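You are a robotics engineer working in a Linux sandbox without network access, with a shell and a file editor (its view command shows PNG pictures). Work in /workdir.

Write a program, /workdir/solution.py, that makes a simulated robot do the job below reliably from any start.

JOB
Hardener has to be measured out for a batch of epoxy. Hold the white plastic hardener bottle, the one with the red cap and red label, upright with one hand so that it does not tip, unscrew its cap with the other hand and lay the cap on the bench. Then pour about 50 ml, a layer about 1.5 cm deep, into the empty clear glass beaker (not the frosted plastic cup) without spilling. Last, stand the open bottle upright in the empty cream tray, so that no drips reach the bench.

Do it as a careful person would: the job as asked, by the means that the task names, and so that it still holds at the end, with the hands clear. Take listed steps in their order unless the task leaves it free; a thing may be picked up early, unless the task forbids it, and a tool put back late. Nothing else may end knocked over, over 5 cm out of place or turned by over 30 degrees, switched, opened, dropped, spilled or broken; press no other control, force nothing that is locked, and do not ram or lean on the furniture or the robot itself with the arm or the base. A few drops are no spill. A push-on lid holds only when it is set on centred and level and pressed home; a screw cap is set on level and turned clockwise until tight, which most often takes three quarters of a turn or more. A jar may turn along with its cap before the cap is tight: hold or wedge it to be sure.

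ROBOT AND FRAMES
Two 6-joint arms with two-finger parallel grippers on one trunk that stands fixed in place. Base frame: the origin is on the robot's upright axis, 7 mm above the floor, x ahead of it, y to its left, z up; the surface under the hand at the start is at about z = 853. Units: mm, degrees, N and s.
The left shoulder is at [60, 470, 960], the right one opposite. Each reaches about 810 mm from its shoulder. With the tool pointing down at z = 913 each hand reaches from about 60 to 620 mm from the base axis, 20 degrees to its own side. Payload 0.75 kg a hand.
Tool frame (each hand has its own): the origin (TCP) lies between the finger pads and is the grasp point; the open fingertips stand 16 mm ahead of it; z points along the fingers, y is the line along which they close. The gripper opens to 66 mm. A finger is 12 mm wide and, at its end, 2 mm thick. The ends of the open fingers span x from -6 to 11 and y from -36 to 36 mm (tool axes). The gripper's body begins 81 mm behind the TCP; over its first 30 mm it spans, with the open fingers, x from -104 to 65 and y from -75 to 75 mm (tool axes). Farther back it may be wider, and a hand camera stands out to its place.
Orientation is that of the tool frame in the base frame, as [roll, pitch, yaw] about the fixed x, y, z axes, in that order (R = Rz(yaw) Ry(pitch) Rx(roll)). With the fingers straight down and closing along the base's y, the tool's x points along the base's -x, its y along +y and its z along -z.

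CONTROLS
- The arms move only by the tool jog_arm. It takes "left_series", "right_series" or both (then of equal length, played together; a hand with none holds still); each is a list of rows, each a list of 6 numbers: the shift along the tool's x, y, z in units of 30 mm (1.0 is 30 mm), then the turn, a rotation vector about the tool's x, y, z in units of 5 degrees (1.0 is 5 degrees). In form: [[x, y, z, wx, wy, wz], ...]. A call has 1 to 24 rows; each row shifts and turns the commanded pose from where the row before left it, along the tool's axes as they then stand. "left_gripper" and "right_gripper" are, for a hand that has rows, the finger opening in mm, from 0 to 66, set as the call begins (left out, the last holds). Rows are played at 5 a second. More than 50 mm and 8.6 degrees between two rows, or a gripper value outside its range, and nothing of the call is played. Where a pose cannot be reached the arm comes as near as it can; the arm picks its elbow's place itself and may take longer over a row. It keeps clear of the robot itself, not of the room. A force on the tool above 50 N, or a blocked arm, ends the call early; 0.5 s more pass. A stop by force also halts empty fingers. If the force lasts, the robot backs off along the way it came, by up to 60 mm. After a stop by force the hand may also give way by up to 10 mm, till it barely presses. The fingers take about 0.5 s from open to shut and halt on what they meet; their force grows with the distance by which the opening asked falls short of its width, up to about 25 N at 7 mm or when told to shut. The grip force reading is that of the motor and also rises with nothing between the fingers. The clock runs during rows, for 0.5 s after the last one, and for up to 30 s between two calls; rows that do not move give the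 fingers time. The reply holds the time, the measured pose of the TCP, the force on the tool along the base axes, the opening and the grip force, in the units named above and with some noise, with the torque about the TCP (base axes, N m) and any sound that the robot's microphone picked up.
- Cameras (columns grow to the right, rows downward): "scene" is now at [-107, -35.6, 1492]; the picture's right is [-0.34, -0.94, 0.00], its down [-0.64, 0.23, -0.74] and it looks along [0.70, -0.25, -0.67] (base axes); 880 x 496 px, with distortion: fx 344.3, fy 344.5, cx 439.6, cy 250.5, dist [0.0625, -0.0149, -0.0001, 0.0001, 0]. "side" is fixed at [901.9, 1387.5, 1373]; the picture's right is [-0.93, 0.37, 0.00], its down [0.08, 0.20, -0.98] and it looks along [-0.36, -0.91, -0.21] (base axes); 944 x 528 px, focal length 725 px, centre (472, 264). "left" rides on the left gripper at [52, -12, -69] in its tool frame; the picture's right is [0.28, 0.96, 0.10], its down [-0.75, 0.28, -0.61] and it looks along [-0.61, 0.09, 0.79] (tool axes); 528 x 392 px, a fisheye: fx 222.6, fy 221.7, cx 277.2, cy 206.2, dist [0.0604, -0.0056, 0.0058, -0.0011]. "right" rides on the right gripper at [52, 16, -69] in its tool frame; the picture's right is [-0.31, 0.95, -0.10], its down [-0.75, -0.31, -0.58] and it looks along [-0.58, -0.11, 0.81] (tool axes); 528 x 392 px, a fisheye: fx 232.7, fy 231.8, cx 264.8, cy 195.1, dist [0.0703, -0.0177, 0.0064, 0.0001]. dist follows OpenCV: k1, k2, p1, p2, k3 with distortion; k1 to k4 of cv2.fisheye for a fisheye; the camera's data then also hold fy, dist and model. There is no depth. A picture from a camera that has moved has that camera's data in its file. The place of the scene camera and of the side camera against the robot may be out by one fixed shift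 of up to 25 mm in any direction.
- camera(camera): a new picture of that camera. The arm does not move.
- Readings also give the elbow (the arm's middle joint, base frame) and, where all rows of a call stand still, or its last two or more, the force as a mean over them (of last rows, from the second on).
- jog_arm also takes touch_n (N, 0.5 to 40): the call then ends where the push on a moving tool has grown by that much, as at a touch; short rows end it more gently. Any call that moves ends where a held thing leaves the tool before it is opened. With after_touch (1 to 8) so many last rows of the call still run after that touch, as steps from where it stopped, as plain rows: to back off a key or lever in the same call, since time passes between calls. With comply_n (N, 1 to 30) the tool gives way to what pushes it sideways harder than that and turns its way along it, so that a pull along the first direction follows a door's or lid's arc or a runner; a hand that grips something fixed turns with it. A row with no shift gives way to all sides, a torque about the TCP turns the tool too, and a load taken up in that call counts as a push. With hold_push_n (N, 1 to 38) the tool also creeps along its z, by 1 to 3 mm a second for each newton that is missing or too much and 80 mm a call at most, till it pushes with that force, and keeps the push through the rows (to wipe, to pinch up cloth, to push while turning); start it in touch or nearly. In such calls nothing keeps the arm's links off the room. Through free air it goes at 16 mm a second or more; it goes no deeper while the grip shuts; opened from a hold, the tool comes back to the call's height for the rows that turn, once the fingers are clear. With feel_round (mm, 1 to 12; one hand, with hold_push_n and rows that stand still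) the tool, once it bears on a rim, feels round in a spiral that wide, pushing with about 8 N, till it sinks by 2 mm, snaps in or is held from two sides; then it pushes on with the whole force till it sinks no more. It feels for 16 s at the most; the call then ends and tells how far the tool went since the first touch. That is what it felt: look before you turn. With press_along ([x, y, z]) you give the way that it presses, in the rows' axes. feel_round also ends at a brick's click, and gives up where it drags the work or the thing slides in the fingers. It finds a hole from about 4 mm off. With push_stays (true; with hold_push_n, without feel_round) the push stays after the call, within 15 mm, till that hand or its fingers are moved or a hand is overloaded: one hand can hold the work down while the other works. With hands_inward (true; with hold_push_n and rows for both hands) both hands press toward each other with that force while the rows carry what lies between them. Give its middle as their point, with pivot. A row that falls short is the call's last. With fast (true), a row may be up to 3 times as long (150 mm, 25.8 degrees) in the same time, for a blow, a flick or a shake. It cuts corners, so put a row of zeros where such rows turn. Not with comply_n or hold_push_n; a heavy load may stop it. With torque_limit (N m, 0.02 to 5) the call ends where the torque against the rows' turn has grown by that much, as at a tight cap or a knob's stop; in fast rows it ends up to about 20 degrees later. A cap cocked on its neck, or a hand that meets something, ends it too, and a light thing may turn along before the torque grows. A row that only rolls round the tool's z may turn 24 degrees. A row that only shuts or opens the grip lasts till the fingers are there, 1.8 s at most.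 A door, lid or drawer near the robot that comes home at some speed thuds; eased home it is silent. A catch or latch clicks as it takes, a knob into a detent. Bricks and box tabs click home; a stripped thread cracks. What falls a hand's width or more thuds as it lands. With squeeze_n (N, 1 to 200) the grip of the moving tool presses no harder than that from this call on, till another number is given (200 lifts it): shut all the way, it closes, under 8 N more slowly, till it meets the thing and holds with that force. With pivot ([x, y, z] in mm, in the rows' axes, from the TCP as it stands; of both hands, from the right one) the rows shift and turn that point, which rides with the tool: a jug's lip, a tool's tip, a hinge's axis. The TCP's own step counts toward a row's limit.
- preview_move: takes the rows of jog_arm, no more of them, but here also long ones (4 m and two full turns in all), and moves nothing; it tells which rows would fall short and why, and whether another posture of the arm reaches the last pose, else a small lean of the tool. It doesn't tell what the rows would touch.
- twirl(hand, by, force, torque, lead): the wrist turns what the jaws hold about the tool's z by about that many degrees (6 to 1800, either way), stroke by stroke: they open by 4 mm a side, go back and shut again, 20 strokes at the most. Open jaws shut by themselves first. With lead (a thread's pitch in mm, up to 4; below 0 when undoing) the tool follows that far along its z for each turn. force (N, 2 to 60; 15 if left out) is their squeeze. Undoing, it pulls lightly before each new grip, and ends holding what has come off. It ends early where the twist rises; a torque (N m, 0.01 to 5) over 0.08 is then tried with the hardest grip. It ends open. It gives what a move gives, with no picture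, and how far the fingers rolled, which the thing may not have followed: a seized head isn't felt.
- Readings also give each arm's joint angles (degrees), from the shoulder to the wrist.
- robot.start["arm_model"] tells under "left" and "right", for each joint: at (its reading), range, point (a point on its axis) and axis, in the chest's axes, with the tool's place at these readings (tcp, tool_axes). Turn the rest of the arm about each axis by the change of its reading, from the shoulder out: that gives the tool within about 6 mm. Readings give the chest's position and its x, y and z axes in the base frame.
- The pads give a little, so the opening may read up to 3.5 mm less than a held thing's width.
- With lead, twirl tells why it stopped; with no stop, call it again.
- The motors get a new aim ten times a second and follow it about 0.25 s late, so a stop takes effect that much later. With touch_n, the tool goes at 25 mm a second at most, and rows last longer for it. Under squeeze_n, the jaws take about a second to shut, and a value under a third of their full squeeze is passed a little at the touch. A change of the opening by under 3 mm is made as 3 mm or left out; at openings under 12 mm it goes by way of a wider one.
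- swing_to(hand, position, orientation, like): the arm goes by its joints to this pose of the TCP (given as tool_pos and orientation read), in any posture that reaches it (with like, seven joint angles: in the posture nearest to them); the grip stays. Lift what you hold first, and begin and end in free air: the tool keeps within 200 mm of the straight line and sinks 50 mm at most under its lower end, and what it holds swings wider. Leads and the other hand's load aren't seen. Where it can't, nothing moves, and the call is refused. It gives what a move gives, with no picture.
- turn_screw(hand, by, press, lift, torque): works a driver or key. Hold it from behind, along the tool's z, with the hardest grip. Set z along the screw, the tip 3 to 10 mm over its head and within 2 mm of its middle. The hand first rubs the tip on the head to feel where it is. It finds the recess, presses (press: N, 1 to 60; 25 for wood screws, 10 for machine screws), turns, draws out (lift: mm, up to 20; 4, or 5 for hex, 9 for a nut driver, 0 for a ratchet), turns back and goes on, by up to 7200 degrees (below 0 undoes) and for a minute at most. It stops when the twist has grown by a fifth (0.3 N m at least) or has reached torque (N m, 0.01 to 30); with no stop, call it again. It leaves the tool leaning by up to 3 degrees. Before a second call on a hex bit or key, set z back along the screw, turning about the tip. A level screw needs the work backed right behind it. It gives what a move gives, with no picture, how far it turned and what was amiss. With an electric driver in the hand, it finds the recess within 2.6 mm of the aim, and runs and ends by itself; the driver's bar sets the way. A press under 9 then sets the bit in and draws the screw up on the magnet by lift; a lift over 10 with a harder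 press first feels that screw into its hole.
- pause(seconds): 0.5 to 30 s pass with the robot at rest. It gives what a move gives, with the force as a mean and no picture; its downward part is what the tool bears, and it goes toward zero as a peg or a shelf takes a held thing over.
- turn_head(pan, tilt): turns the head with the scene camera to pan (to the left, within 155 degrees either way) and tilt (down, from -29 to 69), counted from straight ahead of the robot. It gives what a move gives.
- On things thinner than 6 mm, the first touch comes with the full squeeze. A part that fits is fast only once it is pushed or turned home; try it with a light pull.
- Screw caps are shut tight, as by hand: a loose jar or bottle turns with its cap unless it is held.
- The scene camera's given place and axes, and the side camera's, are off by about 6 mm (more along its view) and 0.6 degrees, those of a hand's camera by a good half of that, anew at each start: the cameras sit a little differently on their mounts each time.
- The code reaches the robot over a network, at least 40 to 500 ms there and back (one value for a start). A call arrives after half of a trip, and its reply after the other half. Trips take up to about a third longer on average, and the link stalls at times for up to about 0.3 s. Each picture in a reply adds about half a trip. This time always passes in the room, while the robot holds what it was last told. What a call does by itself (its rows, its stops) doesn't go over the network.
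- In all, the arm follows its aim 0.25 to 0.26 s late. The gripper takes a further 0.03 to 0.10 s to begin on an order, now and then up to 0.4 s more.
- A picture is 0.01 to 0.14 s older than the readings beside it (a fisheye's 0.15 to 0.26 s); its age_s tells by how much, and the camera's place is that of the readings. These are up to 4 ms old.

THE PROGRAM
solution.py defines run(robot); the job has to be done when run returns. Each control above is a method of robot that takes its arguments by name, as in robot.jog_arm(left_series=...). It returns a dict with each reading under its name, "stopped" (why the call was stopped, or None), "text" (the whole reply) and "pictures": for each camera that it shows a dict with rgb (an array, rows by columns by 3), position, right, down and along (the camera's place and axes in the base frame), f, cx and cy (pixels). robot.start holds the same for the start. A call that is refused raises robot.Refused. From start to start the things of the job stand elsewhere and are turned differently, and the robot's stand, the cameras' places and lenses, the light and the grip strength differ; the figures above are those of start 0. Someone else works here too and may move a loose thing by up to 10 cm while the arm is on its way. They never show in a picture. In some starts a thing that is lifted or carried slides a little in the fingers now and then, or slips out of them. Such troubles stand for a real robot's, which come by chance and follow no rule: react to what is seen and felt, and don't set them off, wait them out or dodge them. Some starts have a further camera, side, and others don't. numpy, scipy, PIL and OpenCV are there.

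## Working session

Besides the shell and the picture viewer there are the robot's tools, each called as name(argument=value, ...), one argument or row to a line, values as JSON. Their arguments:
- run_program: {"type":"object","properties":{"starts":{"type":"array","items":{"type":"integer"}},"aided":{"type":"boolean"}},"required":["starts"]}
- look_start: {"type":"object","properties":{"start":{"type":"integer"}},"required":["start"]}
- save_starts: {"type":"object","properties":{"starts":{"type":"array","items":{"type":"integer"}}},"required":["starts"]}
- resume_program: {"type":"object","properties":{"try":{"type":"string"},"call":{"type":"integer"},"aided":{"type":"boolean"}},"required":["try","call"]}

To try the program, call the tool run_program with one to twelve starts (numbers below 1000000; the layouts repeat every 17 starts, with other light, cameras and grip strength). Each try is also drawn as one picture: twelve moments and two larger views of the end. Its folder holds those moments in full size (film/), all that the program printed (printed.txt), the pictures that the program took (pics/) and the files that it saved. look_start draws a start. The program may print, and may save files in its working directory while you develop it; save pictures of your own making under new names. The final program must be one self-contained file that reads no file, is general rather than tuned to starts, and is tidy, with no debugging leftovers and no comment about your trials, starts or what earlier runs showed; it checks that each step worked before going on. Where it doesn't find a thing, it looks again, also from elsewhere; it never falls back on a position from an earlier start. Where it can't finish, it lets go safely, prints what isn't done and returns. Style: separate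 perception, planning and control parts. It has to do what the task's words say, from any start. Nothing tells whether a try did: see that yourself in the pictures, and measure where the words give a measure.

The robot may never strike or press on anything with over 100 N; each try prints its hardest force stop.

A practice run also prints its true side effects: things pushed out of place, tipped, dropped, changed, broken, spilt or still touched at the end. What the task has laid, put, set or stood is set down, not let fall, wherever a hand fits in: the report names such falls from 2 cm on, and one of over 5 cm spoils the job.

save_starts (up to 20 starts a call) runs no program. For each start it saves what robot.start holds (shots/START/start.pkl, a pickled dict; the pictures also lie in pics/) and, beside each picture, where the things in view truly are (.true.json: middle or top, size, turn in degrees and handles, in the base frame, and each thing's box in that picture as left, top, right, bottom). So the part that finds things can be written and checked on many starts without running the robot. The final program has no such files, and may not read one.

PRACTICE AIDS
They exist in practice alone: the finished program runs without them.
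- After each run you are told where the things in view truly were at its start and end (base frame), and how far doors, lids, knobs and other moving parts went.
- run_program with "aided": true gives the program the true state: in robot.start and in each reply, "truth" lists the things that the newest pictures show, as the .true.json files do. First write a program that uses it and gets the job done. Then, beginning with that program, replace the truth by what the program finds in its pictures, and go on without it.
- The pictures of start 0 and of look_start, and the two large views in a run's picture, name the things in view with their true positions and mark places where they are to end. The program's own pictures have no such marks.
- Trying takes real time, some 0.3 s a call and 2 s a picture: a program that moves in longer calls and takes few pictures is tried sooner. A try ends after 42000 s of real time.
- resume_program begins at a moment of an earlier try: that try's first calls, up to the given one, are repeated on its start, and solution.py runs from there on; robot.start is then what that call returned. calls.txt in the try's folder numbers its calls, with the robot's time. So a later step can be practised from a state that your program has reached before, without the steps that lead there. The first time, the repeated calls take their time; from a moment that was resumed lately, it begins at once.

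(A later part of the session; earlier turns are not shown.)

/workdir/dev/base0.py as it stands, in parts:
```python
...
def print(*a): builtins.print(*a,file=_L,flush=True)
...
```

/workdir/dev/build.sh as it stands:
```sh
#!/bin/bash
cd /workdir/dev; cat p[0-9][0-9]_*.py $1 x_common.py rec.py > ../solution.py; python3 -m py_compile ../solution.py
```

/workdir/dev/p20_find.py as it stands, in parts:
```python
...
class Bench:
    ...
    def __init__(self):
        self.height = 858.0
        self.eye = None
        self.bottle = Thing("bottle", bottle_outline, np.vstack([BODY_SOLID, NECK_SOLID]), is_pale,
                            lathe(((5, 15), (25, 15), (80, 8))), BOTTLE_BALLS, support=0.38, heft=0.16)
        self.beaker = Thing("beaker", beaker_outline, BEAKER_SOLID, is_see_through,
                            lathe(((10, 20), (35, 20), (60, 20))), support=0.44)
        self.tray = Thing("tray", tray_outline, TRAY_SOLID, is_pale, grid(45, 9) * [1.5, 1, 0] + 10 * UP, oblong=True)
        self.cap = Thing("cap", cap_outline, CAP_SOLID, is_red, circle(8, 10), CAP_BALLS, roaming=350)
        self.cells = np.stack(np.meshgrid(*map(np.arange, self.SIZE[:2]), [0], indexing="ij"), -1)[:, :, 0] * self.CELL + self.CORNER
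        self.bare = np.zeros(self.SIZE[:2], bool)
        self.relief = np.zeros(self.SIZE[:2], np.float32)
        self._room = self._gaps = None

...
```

```bash
cd /workdir/dev; grep -n "  search bottle" /workdir/runs/01[3-8]*/dev.txt | python3 -c "
import sys,ast
import numpy as np
for l in sys.stdin:
    c=ast.literal_eval(l.split('search bottle',1)[1].strip())
    c.sort(key=lambda x:-x[0])
    o=[x for x in c if np.linalg.norm(np.subtract(x[1],c[0][1]))>25]
    if o and o[0][0]>=0.32: print(l.split('/')[3],l.split(':')[1],c[0],o[0])
"
```

```text
013_start54 2 (0.65, [414.0, -44.0, 883.0], True) (0.34, [543.0, -283.0, 882.0], False)
013_start54 123 (0.5, [370.0, -123.0, 885.0], False) (0.38, [398.0, -67.0, 885.0], False)
013_start55 2 (0.77, [401.0, -150.0, 873.0], True) (0.34, [545.0, -314.0, 874.0], False)
013_start55 106 (0.54, [399.0, -148.0, 876.0], False) (0.38, [542.0, -312.0, 876.0], False)
013_start56 2 (0.75, [476.0, -166.0, 875.0], True) (0.32, [581.0, -305.0, 890.0], False)
013_start57 2 (0.69, [502.0, -123.0, 860.0], True) (0.45, [550.0, -133.0, 826.0], False)
013_start58 2 (0.77, [387.0, -90.0, 861.0], True) (0.35, [589.0, -194.0, 873.0], False)
013_start59 2 (0.77, [296.0, -198.0, 858.0], True) (0.35, [528.0, -342.0, 862.0], False)
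013_start60 2 (0.68, [416.0, -56.0, 867.0], True) (0.33, [694.0, -255.0, 882.0], False)
013_start61 2 (0.68, [497.0, -305.0, 862.0], True) (0.42, [542.0, -327.0, 829.0], False)
013_start62 2 (0.78, [409.0, -157.0, 882.0], True) (0.36, [696.0, -337.0, 890.0], False)
013_start64 2 (0.78, [330.0, -200.0, 868.0], True) (0.34, [537.0, -358.0, 875.0], False)
015_start51 90 (0.58, [531.0, -271.0, 867.0], False) (0.47, [372.0, -124.0, 867.0], False)
015_start53 139 (0.58, [399.0, -175.0, 871.0], False) (0.52, [537.0, -228.0, 871.0], True)
015_start54 2 (0.67, [413.0, -44.0, 883.0], True) (0.32, [540.0, -281.0, 885.0], False)
015_start54 136 (0.54, [350.0, -123.0, 886.0], False) (0.32, [384.0, -68.0, 886.0], False)
015_start54 152 (0.51, [350.0, -123.0, 886.0], False) (0.32, [503.0, -264.0, 886.0], False)
015_start54 186 (0.5, [350.0, -123.0, 886.0], False) (0.44, [385.0, -68.0, 886.0], False)
015_start55 2 (0.78, [401.0, -150.0, 873.0], True) (0.34, [551.0, -317.0, 868.0], False)
015_start56 2 (0.74, [478.0, -166.0, 874.0], True) (0.33, [580.0, -305.0, 890.0], False)
015_start57 2 (0.69, [502.0, -123.0, 861.0], True) (0.32, [610.0, -277.0, 877.0], False)
015_start57 494 (0.45, [652.0, 156.0, 861.0], False) (0.34, [586.0, 147.0, 861.0], False)
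015_start58 2 (0.75, [388.0, -90.0, 861.0], True) (0.35, [587.0, -193.0, 875.0], False)
015_start59 2 (0.75, [297.0, -199.0, 856.0], True) (0.32, [524.0, -340.0, 867.0], False)
015_start60 2 (0.67, [416.0, -56.0, 868.0], True) (0.33, [689.0, -254.0, 874.0], False)
015_start61 2 (0.7, [497.0, -305.0, 862.0], True) (0.48, [531.0, -321.0, 837.0], True)
015_start62 2 (0.77, [409.0, -156.0, 882.0], True) (0.35, [697.0, -337.0, 889.0], False)
015_start63 2 (0.63, [465.0, -73.0, 849.0], True) (0.32, [668.0, -366.0, 866.0], False)
018_start77 2 (0.69, [427.0, -68.0, 860.0], True) (0.33, [704.0, -268.0, 872.0], False)
018_start79 2 (0.73, [396.0, -155.0, 867.0], True) (0.34, [680.0, -335.0, 874.0], False)
018_start81 2 (0.78, [317.0, -200.0, 870.0], True) (0.34, [517.0, -353.0, 882.0], False)
018_start83 2 (0.75, [402.0, -80.0, 857.0], True) (0.36, [526.0, -369.0, 866.0], False)
018_start83 149 (0.59, [368.0, -118.0, 855.0], False) (0.35, [513.0, -223.0, 855.0], False)
018_start83 180 (0.58, [368.0, -119.0, 855.0], False) (0.37, [402.0, -62.0, 855.0], False)
018_start84 2 (0.76, [366.0, -124.0, 862.0], True) (0.35, [569.0, -312.0, 878.0], False)
018_start84 89 (0.51, [364.0, -124.0, 865.0], False) (0.41, [414.0, -63.0, 865.0], False)
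018_start84 99 (0.54, [364.0, -124.0, 865.0], False) (0.38, [414.0, -65.0, 865.0], False)
018_start85 81 (0.73, [535.0, -276.0, 862.0], False) (0.55, [377.0, -131.0, 862.0], False)
018_start86 2 (0.69, [426.0, -145.0, 861.0], True) (0.33, [540.0, -256.0, 874.0], False)
```

```bash
cd /workdir/dev; sed -i 's/BOTTLE_BALLS, support=0.38/BOTTLE_BALLS, support=0.41/' p20_find.py; ./build.sh
```

```text
(no output)
```

run_program(
  starts=[87,88,89,90,91,92,93,94,95,96,97,98],
  aided=true,
)

```text
start 87: the program ran to its end; ended at 356 s after 330 calls; force stops 0; side effects: none; picture: runs/019_start87/film.png
truly, at the start (base frame, mm): hardener bottle middle [451.0, -202.0, 926.0], turned -164.0 degrees; resin bench top [535.0, 417.0, 852.0], turned -87.0 degrees; lab beaker middle [447.0, 41.0, 899.0], turned -115.0 degrees; finished tray middle [610.0, 219.0, 862.0], turned 103.0 degrees; hardener bottle cap middle [451.0, -202.0, 995.0], turned -164.0 degrees; sponge middle [520.0, -44.0, 866.0]; fresh carbon cartridge middle [539.0, -260.0, 917.0], turned -72.0 degrees; airbrush cup middle [601.0, 64.0, 866.0], turned -80.0 degrees; brass nozzle block middle [589.0, -29.0, 866.0], turned -99.0 degrees; measuring cup middle [599.0, -189.0, 890.0], turned -112.0 degrees
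truly, at the end (base frame, mm): hardener bottle middle [606.0, 220.0, 930.0], turned -89.0 degrees; resin bench top [535.0, 417.0, 852.0], turned -87.0 degrees; lab beaker middle [447.0, 41.0, 899.0], turned -115.0 degrees; finished tray middle [610.0, 219.0, 862.0], turned 103.0 degrees; hardener bottle cap middle [412.0, -339.0, 860.0], turned -3.0 degrees; serpent print middle [524.0, 437.0, 881.0], turned -87.0 degrees; fresh carbon cartridge middle [539.0, -260.0, 917.0], turned -72.0 degrees; mushroom print middle [553.0, 364.0, 876.0], turned -70.0 degrees; robot print middle [540.0, 537.0, 880.0], turned -57.0 degrees; print drawer middle [387.0, 456.0, 716.0], slid to 0.0 (shut 0.0, open 330.0); curing box door middle [680.0, 365.0, 1036.0], turned to 0.0 degrees (shut 0.0, open 110.0); owl print middle [536.0, 617.0, 882.0], turned -87.0 degrees
truly, parts that move: print drawer slides from 0 (shut) to 330 (open) mm: 0 at the start, 0 to 0 on the way, 0 at the end; curing box door turns from 0 (shut) to 110 (open) degrees: 0 at the start, 0 to 0 on the way, 0 at the end; fume filter door turns from 0 (shut) to 110 (open) degrees: 0 at the start, 0 to 0 on the way, 0 at the end; glove drawer slides from 0 (shut) to 330 (open) mm: 0 at the start, 0 to 0 on the way, 0 at the end; fume filter speed dial turns from 0 (shut) to 120 (open) degrees: 0 at the start, 0 to 0 on the way, 0 at the end; ultrasonic cleaner start key slides from 0 (shut) to 3 (open) mm: -0 at the start, -0 to -0 on the way, -0 at the end; ultrasonic cleaner power switch turns from -12 (shut) to 12 (open) degrees: -12 at the start, -12 to -12 on the way, -12 at the end; ultrasonic cleaner lid turns from 0 (shut) to 100 (open) degrees: -0 at the start, -0 to -0 on the way, -0 at the end
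Done. The hardener stands 13.5 mm deep.

start 88: the program ran to its end; ended at 440 s after 289 calls; force stops 0; side effects: none; picture: runs/019_start88/film.png
truly, at the start (base frame, mm): hardener bottle middle [413.0, -43.0, 944.0], turned 101.0 degrees; resin bench top [532.0, 417.0, 870.0], turned -89.0 degrees; lab beaker middle [310.0, 155.0, 917.0], turned -30.0 degrees; finished tray middle [486.0, 191.0, 880.0], turned -59.0 degrees; hardener bottle cap middle [413.0, -43.0, 1014.0], turned 147.0 degrees; sponge middle [502.0, -43.0, 884.0]; measuring cup middle [537.0, -143.0, 908.0], turned -89.0 degrees; fresh carbon cartridge middle [549.0, -283.0, 935.0], turned -89.0 degrees; brass nozzle block middle [532.0, 21.0, 884.0], turned -111.0 degrees
truly, at the end (base frame, mm): hardener bottle middle [473.0, 218.0, 948.0], turned 95.0 degrees; resin bench top [532.0, 417.0, 870.0], turned -89.0 degrees; lab beaker middle [310.0, 155.0, 917.0], turned -30.0 degrees; finished tray middle [486.0, 191.0, 880.0], turned -59.0 degrees; hardener bottle cap middle [374.0, -265.0, 878.0], turned -44.0 degrees; serpent print middle [470.0, 436.0, 899.0], turned -61.0 degrees; fresh carbon cartridge middle [549.0, -283.0, 935.0], turned -89.0 degrees; robot print middle [541.0, 537.0, 898.0], turned -59.0 degrees; mushroom print middle [571.0, 326.0, 894.0], turned 19.0 degrees; print drawer middle [385.0, 461.0, 735.0], slid to 0.0 (shut 0.0, open 330.0); curing box door middle [675.0, 360.0, 1054.0], turned to 0.0 degrees (shut 0.0, open 110.0); owl print middle [540.0, 617.0, 900.0], turned -89.0 degrees; measuring cup middle [537.0, -143.0, 908.0], turned -89.0 degrees
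truly, parts that move: print drawer slides from 0 (shut) to 330 (open) mm: 0 at the start, 0 to 0 on the way, 0 at the end; curing box door turns from 0 (shut) to 110 (open) degrees: 0 at the start, 0 to 0 on the way, 0 at the end; glove drawer slides from 0 (shut) to 330 (open) mm: 0 at the start, 0 to 0 on the way, 0 at the end; fume filter door turns from 0 (shut) to 110 (open) degrees: 0 at the start, 0 to 0 on the way, 0 at the end; fume filter speed dial turns from 0 (shut) to 120 (open) degrees: 0 at the start, 0 to 0 on the way, 0 at the end; ultrasonic cleaner start key slides from 0 (shut) to 3 (open) mm: -0 at the start, -0 to -0 on the way, -0 at the end; ultrasonic cleaner power switch turns from -12 (shut) to 12 (open) degrees: -12 at the start, -12 to -12 on the way, -12 at the end; curing box power switch turns from -12 (shut) to 12 (open) degrees: -12 at the start, -12 to -12 on the way, -12 at the end
Done. The hardener stands 14.2 mm deep.

start 89: the program ran to its end; ended at 283 s after 265 calls; force stops 0; side effects: none; picture: runs/019_start89/film.png
truly, at the start (base frame, mm): hardener bottle middle [392.0, -156.0, 932.0], turned -50.0 degrees; resin bench top [562.0, 376.0, 858.0], turned -92.0 degrees; lab beaker middle [426.0, 84.0, 906.0], turned -149.0 degrees; finished tray middle [606.0, 149.0, 868.0], turned -80.0 degrees; hardener bottle cap middle [392.0, -156.0, 1002.0], turned -50.0 degrees; sponge middle [507.0, -82.0, 872.0]; fresh carbon cartridge middle [542.0, -324.0, 923.0], turned -92.0 degrees; measuring cup middle [583.0, -216.0, 896.0], turned -42.0 degrees
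truly, at the end (base frame, mm): hardener bottle middle [609.0, 156.0, 936.0], turned -7.0 degrees; resin bench top [562.0, 376.0, 858.0], turned -92.0 degrees; lab beaker middle [426.0, 84.0, 906.0], turned -149.0 degrees; finished tray middle [606.0, 149.0, 868.0], turned -80.0 degrees; hardener bottle cap middle [380.0, -317.0, 866.0], turned 107.0 degrees; fresh carbon cartridge middle [542.0, -324.0, 923.0], turned -92.0 degrees; serpent print middle [552.0, 397.0, 887.0], turned -92.0 degrees; mushroom print middle [561.0, 291.0, 882.0], turned -49.0 degrees; robot print middle [577.0, 496.0, 886.0], turned -62.0 degrees; print drawer middle [417.0, 427.0, 723.0], slid to 0.0 (shut 0.0, open 330.0); measuring cup middle [583.0, -216.0, 896.0], turned -42.0 degrees
truly, parts that move: print drawer slides from 0 (shut) to 330 (open) mm: 0 at the start, 0 to 0 on the way, 0 at the end; glove drawer slides from 0 (shut) to 330 (open) mm: 0 at the start, 0 to 0 on the way, 0 at the end; fume filter door turns from 0 (shut) to 110 (open) degrees: 0 at the start, 0 to 0 on the way, 0 at the end; ultrasonic cleaner start key slides from 0 (shut) to 3 (open) mm: -0 at the start, -0 to -0 on the way, -0 at the end; fume filter speed dial turns from 0 (shut) to 120 (open) degrees: 0 at the start, 0 to 0 on the way, 0 at the end; ultrasonic cleaner power switch turns from -12 (shut) to 12 (open) degrees: -12 at the start, -12 to -12 on the way, -12 at the end; ultrasonic cleaner lid turns from 0 (shut) to 100 (open) degrees: -0 at the start, -0 to -0 on the way, -0 at the end; curing box power switch turns from -12 (shut) to 12 (open) degrees: -12 at the start, -12 to -12 on the way, -12 at the end
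Done. The hardener stands 14.2 mm deep.

start 90: the program ran to its end; ended at 374 s after 287 calls; force stops 0; side effects: none; picture: runs/019_start90/film.png
truly, at the start (base frame, mm): hardener bottle middle [479.0, -168.0, 926.0], turned 171.0 degrees; resin bench top [565.0, 399.0, 852.0], turned -85.0 degrees; lab beaker middle [482.0, 65.0, 899.0], turned -53.0 degrees; finished tray middle [640.0, 161.0, 862.0], turned 172.0 degrees; hardener bottle cap middle [479.0, -168.0, 996.0], turned -117.0 degrees; sponge middle [566.0, -62.0, 866.0]; airbrush cup middle [598.0, 61.0, 866.0], turned -32.0 degrees; fresh carbon cartridge middle [591.0, -309.0, 917.0], turned -108.0 degrees
truly, at the end (base frame, mm): hardener bottle middle [646.0, 167.0, 930.0], turned 165.0 degrees; resin bench top [565.0, 399.0, 852.0], turned -85.0 degrees; lab beaker middle [482.0, 65.0, 899.0], turned -53.0 degrees; finished tray middle [640.0, 161.0, 862.0], turned 172.0 degrees; hardener bottle cap middle [417.0, -326.0, 860.0], turned 45.0 degrees; serpent print middle [554.0, 418.0, 881.0], turned -85.0 degrees; fresh carbon cartridge middle [591.0, -309.0, 917.0], turned -108.0 degrees; robot print middle [566.0, 519.0, 880.0], turned -55.0 degrees; mushroom print middle [593.0, 309.0, 876.0], turned -33.0 degrees; print drawer middle [416.0, 432.0, 716.0], slid to 0.0 (shut 0.0, open 330.0)
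truly, parts that move: print drawer slides from 0 (shut) to 330 (open) mm: 0 at the start, 0 to 0 on the way, 0 at the end; fume filter door turns from 0 (shut) to 110 (open) degrees: 0 at the start, 0 to 0 on the way, 0 at the end; glove drawer slides from 0 (shut) to 330 (open) mm: 0 at the start, 0 to 0 on the way, 0 at the end; fume filter speed dial turns from 0 (shut) to 120 (open) degrees: 0 at the start, 0 to 0 on the way, 0 at the end; ultrasonic cleaner start key slides from 0 (shut) to 3 (open) mm: -0 at the start, -0 to -0 on the way, -0 at the end; ultrasonic cleaner power switch turns from -12 (shut) to 12 (open) degrees: -12 at the start, -12 to -12 on the way, -12 at the end; ultrasonic cleaner lid turns from 0 (shut) to 100 (open) degrees: -0 at the start, -0 to -0 on the way, -0 at the end; curing box power switch turns from -12 (shut) to 12 (open) degrees: -12 at the start, -12 to -12 on the way, -12 at the end
Setback: the right hand was stopped: stopped in row 4 (right hand): the held thing left the tool; the commanded pose is now the measured one
Done. The hardener stands 13.8 mm deep.

start 91: the program ran to its end; ended at 350 s after 294 calls; force stops 0; side effects: none; picture: runs/019_start91/film.png
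truly, at the start (base frame, mm): hardener bottle middle [501.0, -118.0, 931.0], turned 148.0 degrees; resin bench top [697.0, 419.0, 857.0], turned -97.0 degrees; lab beaker middle [488.0, 124.0, 905.0], turned 136.0 degrees; finished tray middle [671.0, 157.0, 867.0], turned 162.0 degrees; hardener bottle cap middle [501.0, -118.0, 1001.0], turned -160.0 degrees
truly, at the end (base frame, mm): hardener bottle middle [672.0, 160.0, 935.0], turned 155.0 degrees; resin bench top [697.0, 419.0, 857.0], turned -97.0 degrees; lab beaker middle [488.0, 124.0, 905.0], turned 136.0 degrees; finished tray middle [671.0, 156.0, 867.0], turned 162.0 degrees; hardener bottle cap middle [405.0, -298.0, 865.0], turned 5.0 degrees; fresh carbon cartridge middle [626.0, -278.0, 922.0], turned -97.0 degrees
truly, parts that move: fume filter door turns from 0 (shut) to 110 (open) degrees: 0 at the start, 0 to 0 on the way, 0 at the end; glove drawer slides from 0 (shut) to 330 (open) mm: 0 at the start, 0 to 0 on the way, 0 at the end; fume filter speed dial turns from 0 (shut) to 120 (open) degrees: 0 at the start, 0 to 0 on the way, 0 at the end; ultrasonic cleaner start key slides from 0 (shut) to 3 (open) mm: -0 at the start, -0 to -0 on the way, -0 at the end; ultrasonic cleaner power switch turns from -12 (shut) to 12 (open) degrees: -12 at the start, -12 to -12 on the way, -12 at the end; ultrasonic cleaner lid turns from 0 (shut) to 100 (open) degrees: -0 at the start, -0 to -0 on the way, -0 at the end; curing box power switch turns from -12 (shut) to 12 (open) degrees: -12 at the start, -12 to -12 on the way, -12 at the end; curing box door turns from 0 (shut) to 110 (open) degrees: 0 at the start, 0 to 0 on the way, 0 at the end
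Done. The hardener stands 14.2 mm deep.

start 92: the program ran to its end; ended at 268 s after 261 calls; force stops 0; side effects: none; picture: runs/019_start92/film.png
truly, at the start (base frame, mm): hardener bottle middle [390.0, -102.0, 928.0], turned -154.0 degrees; resin bench top [552.0, 542.0, 854.0], turned -88.0 degrees; lab beaker middle [379.0, 163.0, 901.0], turned -62.0 degrees; finished tray middle [452.0, 309.0, 864.0], turned 99.0 degrees; hardener bottle cap middle [390.0, -102.0, 998.0], turned -81.0 degrees; sponge middle [535.0, 81.0, 868.0]; fresh carbon cartridge middle [602.0, -209.0, 919.0], turned -58.0 degrees; measuring cup middle [607.0, -10.0, 891.0], turned -113.0 degrees
truly, at the end (base frame, mm): hardener bottle middle [449.0, 309.0, 932.0], turned -108.0 degrees; resin bench top [552.0, 542.0, 854.0], turned -88.0 degrees; lab beaker middle [379.0, 163.0, 901.0], turned -62.0 degrees; finished tray middle [452.0, 309.0, 864.0], turned 99.0 degrees; hardener bottle cap middle [308.0, -225.0, 862.0], turned 44.0 degrees; mushroom print middle [566.0, 456.0, 877.0], turned -30.0 degrees; serpent print middle [542.0, 562.0, 883.0], turned -88.0 degrees; fresh carbon cartridge middle [602.0, -209.0, 919.0], turned -58.0 degrees
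truly, parts that move: glove drawer slides from 0 (shut) to 330 (open) mm: 0 at the start, 0 to 0 on the way, 0 at the end; fume filter door turns from 0 (shut) to 110 (open) degrees: 0 at the start, 0 to 0 on the way, 0 at the end; fume filter speed dial turns from 0 (shut) to 120 (open) degrees: 0 at the start, 0 to 0 on the way, 0 at the end; ultrasonic cleaner start key slides from 0 (shut) to 3 (open) mm: -0 at the start, -0 to -0 on the way, -0 at the end; ultrasonic cleaner power switch turns from -12 (shut) to 12 (open) degrees: -12 at the start, -12 to -12 on the way, -12 at the end; ultrasonic cleaner lid turns from 0 (shut) to 100 (open) degrees: -0 at the start, -0 to -0 on the way, -0 at the end; curing box power switch turns from -12 (shut) to 12 (open) degrees: -12 at the start, -12 to -12 on the way, -12 at the end; curing box door turns from 0 (shut) to 110 (open) degrees: 0 at the start, 0 to 0 on the way, 0 at the end
Done. The hardener stands 13.8 mm deep.

start 93: the program ran to its end; ended at 284 s after 277 calls; force stops 0; side effects: none; picture: runs/019_start93/film.png
truly, at the start (base frame, mm): hardener bottle middle [295.0, -196.0, 930.0], turned -178.0 degrees; resin bench top [574.0, 351.0, 856.0], turned -93.0 degrees; lab beaker middle [398.0, 119.0, 903.0], turned 0.0 degrees; finished tray middle [583.0, 107.0, 866.0], turned -41.0 degrees; hardener bottle cap middle [295.0, -196.0, 999.0], turned -178.0 degrees; measuring cup middle [540.0, -208.0, 893.0], turned -93.0 degrees; sponge middle [512.0, -106.0, 870.0]; fresh carbon cartridge middle [542.0, -349.0, 921.0], turned -93.0 degrees; serpent print middle [529.0, 333.0, 885.0], turned -67.0 degrees; robot print middle [591.0, 470.0, 884.0], turned -63.0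 degrees; owl print middle [596.0, 550.0, 886.0], turned -93.0 degrees; brass nozzle block middle [595.0, -100.0, 870.0], turned -52.0 degrees; airbrush cup middle [571.0, -10.0, 870.0], turned -100.0 degrees; mushroom print middle [587.0, 275.0, 879.0], turned -39.0 degrees
truly, at the end (base frame, mm): hardener bottle middle [580.0, 108.0, 934.0], turned -171.0 degrees; resin bench top [574.0, 351.0, 856.0], turned -93.0 degrees; lab beaker middle [398.0, 119.0, 903.0], turned 0.0 degrees; finished tray middle [583.0, 107.0, 866.0], turned -41.0 degrees; hardener bottle cap middle [292.0, -337.0, 864.0], turned -33.0 degrees; fresh carbon cartridge middle [542.0, -349.0, 921.0], turned -93.0 degrees; serpent print middle [529.0, 333.0, 885.0], turned -67.0 degrees; measuring cup middle [540.0, -208.0, 893.0], turned -93.0 degrees; robot print middle [591.0, 470.0, 884.0], turned -63.0 degrees
truly, parts that move: print drawer slides from 0 (shut) to 330 (open) mm: 0 at the start, 0 to 0 on the way, 0 at the end; glove drawer slides from 0 (shut) to 330 (open) mm: 0 at the start, 0 to 0 on the way, 0 at the end; fume filter speed dial turns from 0 (shut) to 120 (open) degrees: 0 at the start, 0 to 0 on the way, 0 at the end; fume filter door turns from 0 (shut) to 110 (open) degrees: 0 at the start, 0 to 0 on the way, 0 at the end; ultrasonic cleaner start key slides from 0 (shut) to 3 (open) mm: -0 at the start, -0 to -0 on the way, -0 at the end; ultrasonic cleaner power switch turns from -12 (shut) to 12 (open) degrees: -12 at the start, -12 to -12 on the way, -12 at the end; curing box power switch turns from -12 (shut) to 12 (open) degrees: -12 at the start, -12 to -12 on the way, -12 at the end; curing box door turns from 0 (shut) to 110 (open) degrees: 0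 at the start, 0 to 0 on the way, 0 at the end
Done. The hardener stands 14.8 mm deep.

start 94: the program ran to its end; ended at 436 s after 306 calls; force stops 0; side effects: none; picture: runs/019_start94/film.png
truly, at the start (base frame, mm): hardener bottle middle [416.0, -67.0, 937.0], turned 111.0 degrees; resin bench top [602.0, 459.0, 863.0], turned -84.0 degrees; lab beaker middle [395.0, 35.0, 911.0], turned 13.0 degrees; finished tray middle [677.0, 244.0, 873.0], turned -89.0 degrees; hardener bottle cap middle [416.0, -67.0, 1007.0], turned 111.0 degrees; measuring cup middle [620.0, -77.0, 901.0], turned -57.0 degrees
truly, at the end (base frame, mm): hardener bottle middle [682.0, 253.0, 941.0], turned 168.0 degrees; resin bench top [602.0, 459.0, 863.0], turned -84.0 degrees; lab beaker middle [395.0, 35.0, 911.0], turned 13.0 degrees; finished tray middle [677.0, 244.0, 873.0], turned -89.0 degrees; hardener bottle cap middle [418.0, -305.0, 871.0], turned -142.0 degrees; serpent print middle [590.0, 478.0, 892.0], turned -84.0 degrees; print drawer middle [452.0, 488.0, 728.0], slid to 0.0 (shut 0.0, open 330.0)
truly, parts that move: glove drawer slides from 0 (shut) to 330 (open) mm: 0 at the start, 0 to 0 on the way, 0 at the end; fume filter door turns from 0 (shut) to 110 (open) degrees: 0 at the start, 0 to 0 on the way, 0 at the end; ultrasonic cleaner start key slides from 0 (shut) to 3 (open) mm: -0 at the start, -0 to -0 on the way, -0 at the end; fume filter speed dial turns from 0 (shut) to 120 (open) degrees: 0 at the start, 0 to 0 on the way, 0 at the end; ultrasonic cleaner power switch turns from -12 (shut) to 12 (open) degrees: -12 at the start, -12 to -12 on the way, -12 at the end; ultrasonic cleaner lid turns from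 0 (shut) to 100 (open) degrees: -0 at the start, -0 to -0 on the way, -0 at the end; curing box power switch turns from -12 (shut) to 12 (open) degrees: -12 at the start, -12 to -12 on the way, -12 at the end; curing box door turns from 0 (shut) to 110 (open) degrees: 0 at the start, 0 to 0 on the way, 0 at the end
Done. The hardener stands 14.2 mm deep.

start 95: the program ran to its end; ended at 360 s after 298 calls; force stops 0; side effects: none; picture: runs/019_start95/film.png
truly, at the start (base frame, mm): hardener bottle middle [503.0, -299.0, 937.0], turned 107.0 degrees; resin bench top [582.0, 357.0, 863.0], turned -87.0 degrees; lab beaker middle [484.0, -59.0, 910.0], turned 51.0 degrees; finished tray middle [457.0, 135.0, 873.0], turned -89.0 degrees; hardener bottle cap middle [503.0, -299.0, 1006.0], turned 107.0 degrees; robot print middle [585.0, 478.0, 891.0], turned -57.0 degrees; serpent print middle [571.0, 377.0, 892.0], turned -87.0 degrees; owl print middle [581.0, 558.0, 893.0], turned -87.0 degrees; fresh carbon cartridge middle [628.0, -397.0, 928.0], turned -85.0 degrees; tower print middle [568.0, 689.0, 895.0], turned -7.0 degrees; sponge middle [573.0, -104.0, 877.0]; measuring cup middle [649.0, -232.0, 900.0], turned -96.0 degrees
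truly, at the end (base frame, mm): hardener bottle middle [458.0, 138.0, 941.0], turned -178.0 degrees; resin bench top [582.0, 357.0, 863.0], turned -87.0 degrees; lab beaker middle [484.0, -59.0, 910.0], turned 51.0 degrees; finished tray middle [457.0, 135.0, 873.0], turned -89.0 degrees; hardener bottle cap middle [385.0, -318.0, 871.0], turned -70.0 degrees; serpent print middle [571.0, 377.0, 892.0], turned -87.0 degrees; robot print middle [585.0, 478.0, 891.0], turned -57.0 degrees; fresh carbon cartridge middle [628.0, -397.0, 928.0], turned -85.0 degrees; print drawer middle [433.0, 394.0, 727.0], slid to 0.0 (shut 0.0, open 330.0); owl print middle [581.0, 558.0, 893.0], turned -87.0 degrees
truly, parts that move: print drawer slides from 0 (shut) to 330 (open) mm: 0 at the start, 0 to 0 on the way, 0 at the end; fume filter door turns from 0 (shut) to 110 (open) degrees: 0 at the start, 0 to 0 on the way, 0 at the end; glove drawer slides from 0 (shut) to 330 (open) mm: 0 at the start, 0 to 0 on the way, 0 at the end; fume filter speed dial turns from 0 (shut) to 120 (open) degrees: 0 at the start, 0 to 0 on the way, 0 at the end; ultrasonic cleaner start key slides from 0 (shut) to 3 (open) mm: -0 at the start, -0 to -0 on the way, -0 at the end; ultrasonic cleaner power switch turns from -12 (shut) to 12 (open) degrees: -12 at the start, -12 to -12 on the way, -12 at the end; curing box power switch turns from -12 (shut) to 12 (open) degrees: -12 at the start, -12 to -12 on the way, -12 at the end; ultrasonic cleaner lid turns from 0 (shut) to 100 (open) degrees: -0 at the start, -0 to -0 on the way, -0 at the end
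Done. The hardener stands 14.5 mm deep.

start 96: the program ran to its end; ended at 363 s after 296 calls; force stops 0; side effects: none; picture: runs/019_start96/film.png
truly, at the start (base frame, mm): hardener bottle middle [403.0, -152.0, 940.0], turned -148.0 degrees; resin bench top [599.0, 359.0, 866.0], turned -83.0 degrees; lab beaker middle [437.0, 168.0, 913.0], turned 97.0 degrees; finished tray middle [654.0, 136.0, 876.0], turned -11.0 degrees; hardener bottle cap middle [403.0, -152.0, 1009.0], turned -148.0 degrees
truly, at the end (base frame, mm): hardener bottle middle [653.0, 138.0, 944.0], turned -134.0 degrees; resin bench top [599.0, 359.0, 866.0], turned -83.0 degrees; lab beaker middle [437.0, 168.0, 913.0], turned 97.0 degrees; finished tray middle [654.0, 136.0, 876.0], turned -11.0 degrees; hardener bottle cap middle [403.0, -289.0, 874.0], turned 14.0 degrees; mushroom print middle [569.0, 340.0, 889.0], turned -74.0 degrees; robot print middle [595.0, 480.0, 893.0], turned -53.0 degrees; print drawer middle [449.0, 387.0, 730.0], slid to 0.0 (shut 0.0, open 330.0); owl print middle [586.0, 559.0, 896.0], turned -83.0 degrees
truly, parts that move: print drawer slides from 0 (shut) to 330 (open) mm: 0 at the start, 0 to 0 on the way, 0 at the end; glove drawer slides from 0 (shut) to 330 (open) mm: 0 at the start, 0 to 0 on the way, 0 at the end; ultrasonic cleaner start key slides from 0 (shut) to 3 (open) mm: -0 at the start, -0 to -0 on the way, -0 at the end; ultrasonic cleaner power switch turns from -12 (shut) to 12 (open) degrees: -12 at the start, -12 to -12 on the way, -12 at the end; fume filter speed dial turns from 0 (shut) to 120 (open) degrees: 0 at the start, 0 to 0 on the way, 0 at the end; curing box power switch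 turns from -12 (shut) to 12 (open) degrees: -12 at the start, -12 to -12 on the way, -12 at the end; curing box start key slides from 0 (shut) to 3 (open) mm: -0 at the start, -0 to -0 on the way, -0 at the end; curing box door turns from 0 (shut) to 110 (open) degrees: 0 at the start, 0 to 0 on the way, 0 at the end
Setback: the left hand was stopped: stopped in row 6 (left hand): the held thing left the tool; the commanded pose is now the measured one
Done. The hardener stands 15.0 mm deep.

start 97: the program ran to its end; ended at 462 s after 321 calls; force stops 0; side effects: none; picture: runs/019_start97/film.png
truly, at the start (base frame, mm): hardener bottle middle [455.0, -71.0, 925.0], turned 87.0 degrees; resin bench top [590.0, 327.0, 851.0], turned -84.0 degrees; lab beaker middle [429.0, 24.0, 898.0], turned -105.0 degrees; finished tray middle [654.0, 129.0, 861.0], turned 101.0 degrees; hardener bottle cap middle [455.0, -71.0, 994.0], turned 87.0 degrees; mushroom print middle [551.0, 274.0, 875.0], turned -2.0 degrees; sponge middle [606.0, -134.0, 865.0]
truly, at the end (base frame, mm): hardener bottle middle [659.0, 135.0, 929.0], turned 127.0 degrees; resin bench top [590.0, 327.0, 851.0], turned -84.0 degrees; lab beaker middle [429.0, 24.0, 898.0], turned -105.0 degrees; finished tray middle [654.0, 129.0, 861.0], turned 101.0 degrees; hardener bottle cap middle [400.0, -286.0, 859.0], turned -124.0 degrees; mushroom print middle [551.0, 274.0, 875.0], turned -2.0 degrees; serpent print middle [578.0, 346.0, 880.0], turned -84.0 degrees; robot print middle [587.0, 447.0, 879.0], turned -54.0 degrees; owl print middle [578.0, 527.0, 881.0], turned -84.0 degrees; print drawer middle [439.0, 356.0, 715.0], slid to 0.0 (shut 0.0,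 open 330.0)
truly, parts that move: glove drawer slides from 0 (shut) to 330 (open) mm: 0 at the start, 0 to 0 on the way, 0 at the end; ultrasonic cleaner start key slides from 0 (shut) to 3 (open) mm: -0 at the start, -0 to -0 on the way, -0 at the end; ultrasonic cleaner power switch turns from -12 (shut) to 12 (open) degrees: -12 at the start, -12 to -12 on the way, -12 at the end; curing box power switch turns from -12 (shut) to 12 (open) degrees: -12 at the start, -12 to -12 on the way, -12 at the end; fume filter speed dial turns from 0 (shut) to 120 (open) degrees: 0 at the start, 0 to 0 on the way, 0 at the end; ultrasonic cleaner lid turns from 0 (shut) to 100 (open) degrees: -0 at the start, -0 to -0 on the way, -0 at the end; curing box door turns from 0 (shut) to 110 (open) degrees: 0 at the start, 0 to 0 on the way, 0 at the end; curing box start key slides from 0 (shut) to 3 (open) mm: -0 at the start, -0 to -0 on the way, -0 at the end
Setback: the right hand was stopped: stopped in row 4 (right hand): the held thing left the tool; the commanded pose is now the measured one
Done. The hardener stands 15.2 mm deep.

start 98: the program ran to its end; ended at 350 s after 274 calls; force stops 0; side effects: none; picture: runs/019_start98/film.png
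truly, at the start (base frame, mm): hardener bottle middle [327.0, -195.0, 941.0], turned -163.0 degrees; resin bench top [552.0, 343.0, 867.0], turned -91.0 degrees; lab beaker middle [390.0, 119.0, 914.0], turned -159.0 degrees; finished tray middle [538.0, 64.0, 877.0], turned -174.0 degrees; hardener bottle cap middle [327.0, -195.0, 1011.0], turned -146.0 degrees; serpent print middle [501.0, 384.0, 896.0], turned -75.0 degrees; measuring cup middle [541.0, -217.0, 905.0], turned -91.0 degrees; robot print middle [564.0, 462.0, 895.0], turned -61.0 degrees; fresh carbon cartridge middle [548.0, -357.0, 932.0], turned -91.0 degrees; sponge middle [508.0, -116.0, 881.0]; owl print middle [566.0, 543.0, 897.0], turned -91.0 degrees; mushroom print middle [506.0, 261.0, 891.0], turned -59.0 degrees; tower print middle [564.0, 675.0, 900.0], turned -11.0 degrees; curing box door middle [693.0, 282.0, 1051.0], turned to 0.0 degrees (shut 0.0, open 110.0)
truly, at the end (base frame, mm): hardener bottle middle [539.0, 65.0, 945.0], turned -174.0 degrees; resin bench top [552.0, 343.0, 867.0], turned -91.0 degrees; lab beaker middle [390.0, 119.0, 914.0], turned -159.0 degrees; finished tray middle [538.0, 64.0, 877.0], turned -174.0 degrees; hardener bottle cap middle [302.0, -358.0, 875.0], turned 9.0 degrees; serpent print middle [501.0, 384.0, 896.0], turned -75.0 degrees; fresh carbon cartridge middle [548.0, -357.0, 932.0], turned -91.0 degrees; mushroom print middle [506.0, 261.0, 891.0], turned -59.0 degrees; robot print middle [564.0, 462.0, 895.0], turned -61.0 degrees; measuring cup middle [541.0, -217.0, 905.0], turned -91.0 degrees; print drawer middle [406.0, 391.0, 731.0], slid to 0.0 (shut 0.0, open 330.0); owl print middle [566.0, 543.0, 897.0], turned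 -91.0 degrees; sponge middle [508.0, -116.0, 881.0]
truly, parts that move: curing box door turns from 0 (shut) to 110 (open) degrees: 0 at the start, 0 to 0 on the way, 0 at the end; print drawer slides from 0 (shut) to 330 (open) mm: 0 at the start, 0 to 0 on the way, 0 at the end; glove drawer slides from 0 (shut) to 330 (open) mm: 0 at the start, 0 to 0 on the way, 0 at the end; ultrasonic cleaner start key slides from 0 (shut) to 3 (open) mm: -0 at the start, -0 to -0 on the way, -0 at the end; fume filter speed dial turns from 0 (shut) to 120 (open) degrees: 0 at the start, 0 to 0 on the way, 0 at the end; fume filter door turns from 0 (shut) to 110 (open) degrees: 0 at the start, 0 to 0 on the way, 0 at the end; ultrasonic cleaner power switch turns from -12 (shut) to 12 (open) degrees: -12 at the start, -12 to -12 on the way, -12 at the end; curing box power switch turns from -12 (shut) to 12 (open) degrees: -12 at the start, -12 to -12 on the way, -12 at the end
Done. The hardener stands 14.5 mm deep.
```

```bash
cd /workdir/dev; for s in 90 96 97; do echo == $s; grep -n -B8 -A10 "SETBACK" ../runs/019_start$s/dev.txt | grep -v "SAG\|track" | cut -c1-260; done; echo; for s in 87 88 89 90 91 92 93 94 95 96 97 98; do echo -n "$s: "; grep "   dose" ../runs/019_start$s/dev.txt | tail -4 | awk '{printf "%s/%s(%s) ", $3,$5,$6}'; grep POURED ../runs/019_start$s/dev.txt | tr '\n' ' '; echo; done; cat g8.py
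```

```text
== 90
38-  settle right 0 [ 1.2 -0.9  1.4] [ 0.1 -0.2 -0.4] q [39.4 18.5 70.7 -2.7 78.   2.8]
39-  inspect bottle 0.76 tcp in thing [ -0.9  -0.7 151.5] axis [ -9.5  -0.3 -56.5] slid [-0.4 -0.1  0.6] 0.1
42-  STOP 29 jog_arm stopped in row 4 (right hand): the held thing left the tool; the commanded pose is now the measured one
43:SETBACK 30 the right hand was stopped: stopped in row 4 (right hand): the held thing left the tool; the commanded pose is now the measured one | T b [438.0, -169.0, 926.0] yaw 176.0 tilt 0 foot 852.0 cap [438.0, -169.0, 996.0] -112.0 0
44-# STATE 29 t=46.1
47-  search bottle [(0.77, [444.0, -150.0, 861.0], True), (0.27, [573.0, -280.0, 861.0], False), (0.15, [543.0, -187.0, 861.0], False), (0.12, [569.0, -96.0, 861.0], False), (0.08, [367.0, -125.0, 861.0], False)]
== 96
127-  plan to watch the beaker 5.3
129-  settle left 0 [ 0.2  0.3 -2.5] [ 0.3  0.2 -0.3] q [-65.8  43.2  70.6 -42.8 -18.   41.2]
130-  inspect bottle 0.55 tcp in thing [ 2.1 -2.9 82.7] axis [-56.4   0.1 -10. ] slid [-0.1  0.4 -0. ] 0.2
134-  STOP 94 jog_arm stopped in row 6 (left hand): the held thing left the tool; the commanded pose is now the measured one
135:SETBACK 95 the left hand was stopped: stopped in row 6 (left hand): the held thing left the tool; the commanded pose is now the measured one | T b [421.0, -111.0, 940.0] yaw -145.0 tilt 0 foot 866.0 cap [403.0, -289.0, 874.0] 14.0 0
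136-# STATE 94 t=147.1
139-  search bottle [(0.64, [432.0, -120.0, 873.0], True), (0.15, [380.0, -107.0, 873.0], False), (0.17, [496.0, -129.0, 873.0], False), (0.15, [582.0, -164.0, 873.0], False), (0.12, [546.0, 29.0, 873.0], False)]
== 97
23-  learn right 0.72 moved [-0.3  0.2  0. ] [ 0.1 -0.   0.1] chi 0.5
25-  settle right 0 [-0.7 -0.2 -0.4] [-0.2  0.2 -0.1] q [44.8 27.7 64.1  1.1 69.5  0.3]
26-  learn right 0.71 moved [-0.3 -0.5 -0.1] [ 0.  -0.  -0.1] chi 0.4
27-  inspect bottle 0.66 tcp in thing [ -2.2  -2.1 148.6] axis [-19.3  -0.  -54. ] slid [-0.2  0.9 -0.3] 0.2
28-held 34.4 | T b [455.0, -71.0, 925.0] yaw 87.0 tilt 0 foot 851.0 cap [455.0, -71.0, 994.0] 87.0 0
29-  plan to carry the bottle 0.7
30-  STOP 22 jog_arm stopped in row 4 (right hand): the held thing left the tool; the commanded pose is now the measured one
31:SETBACK 23 the right hand was stopped: stopped in row 4 (right hand): the held thing left the tool; the commanded pose is now the measured one | T b [455.0, -66.0, 925.0] yaw 75.0 tilt 0 foot 851.0 cap [455.0, -66.0, 994.0] 75.0 0
32-# STATE 22 t=41.5
35-  search bottle [(0.59, [455.0, -64.0, 866.0], True), (0.14, [418.0, 22.0, 866.0], False), (0.16, [612.0, -216.0, 866.0], False), (0.09, [397.0, 21.0, 866.0], False), (0.11, [556.0, -78.0, 866.0], False)]

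87: 91.7/12.25(0.62) 91.7/12.25(0.0) 92.2/12.25(0.0) 92.2/14.25(1.82) POURED 13.5 86.15858829517106 
88: 89.2/9.0(0.12) 89.9/9.5(0.29) 89.9/13.0(1.75) 89.9/14.25(0.62) POURED 14.25 83.89086531386423 
89: 92.4/13.5(0.19) 92.4/13.5(0.0) 92.9/13.5(0.0) 92.9/14.25(0.63) POURED 14.25 86.92590490033834 
90: 92.9/11.5(0.31) 93.4/12.75(0.96) 93.4/13.5(0.47) 93.4/15.25(1.09) POURED 13.75 87.40276977106176 
91: 93.5/10.5(0.0) 94.1/11.0(0.42) 94.1/13.25(1.41) 94.1/14.75(1.07) POURED 14.25 88.13085623327642 
92: 87.9/12.0(0.21) 88.3/12.25(0.25) 88.3/13.25(0.83) 88.3/14.5(1.14) POURED 13.75 82.32805738080371 
93: 90.9/14.25(0.19) 90.9/14.25(0.0) 91.4/14.25(0.0) 91.4/14.5(0.19) POURED 14.75 85.40698187898202 
94: 87.6/12.5(0.83) 87.6/13.25(0.44) 87.6/13.25(0.0) 88.0/14.5(0.83) POURED 14.25 82.04228830597214 
95: 87.6/10.25(0.23) 87.6/12.75(1.79) 87.6/13.75(0.71) 87.6/14.75(0.71) POURED 14.5 81.57211317108437 
96: 93.6/13.25(0.42) 93.6/13.75(0.33) 93.6/13.75(0.0) 94.1/14.25(0.45) POURED 15.0 88.13418946328323 
97: 93.8/11.0(0.33) 93.8/13.25(1.18) 93.8/14.0(0.42) 93.8/15.0(0.56) POURED 15.25 87.81407483429035 
98: 91.5/12.75(0.29) 92.0/13.0(0.17) 92.0/13.0(0.0) 92.5/14.25(0.83) POURED 14.5 86.46008357677057 
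from dv import *
import dv
dv.dbg=lambda *a:None
ims=[]
for d in sorted(glob.glob(f'/workdir/runs/{sys.argv[1]}/log.pkl')):
    run=d.split('/')[-2]
    if not glob.glob(f'/workdir/runs/{run}/gauge*.pkl'): continue
    V,D,I=gauge_seq(run); v=V[-1]
    c=v.project(D['beaker']+28*UP); S=4
    im=cv2.getRectSubPix(v.rgb,(100,100),(float(c[0]),float(c[1]))); im=cv2.resize(im,None,fx=S,fy=S,interpolation=cv2.INTER_CUBIC)
    up=v.project(D['beaker']+38*UP)-c; a=np.degrees(np.arctan2(up[0],-up[1]))
    im=cv2.warpAffine(im,cv2.getRotationMatrix2D((200,200),a,1),(400,400),borderMode=cv2.BORDER_REFLECT)
    im=np.clip((im/np.median(im)-1)*170+125,0,255).astype(np.uint8)[...,::-1].copy()
    last=[l for l in open(f'/workdir/runs/{run}/dev.txt') if l.startswith('POURED')][-1].split()[1]
    cv2.putText(im,run[9:]+' '+last[:5],(4,18),0,0.6,(0,255,0),2); ims.append(im)
mont(ims,4,400,'/tmp/a.png')
```

```bash
cd /workdir/dev; ./py g8.py '019_*'
```

```text
(no output)
```

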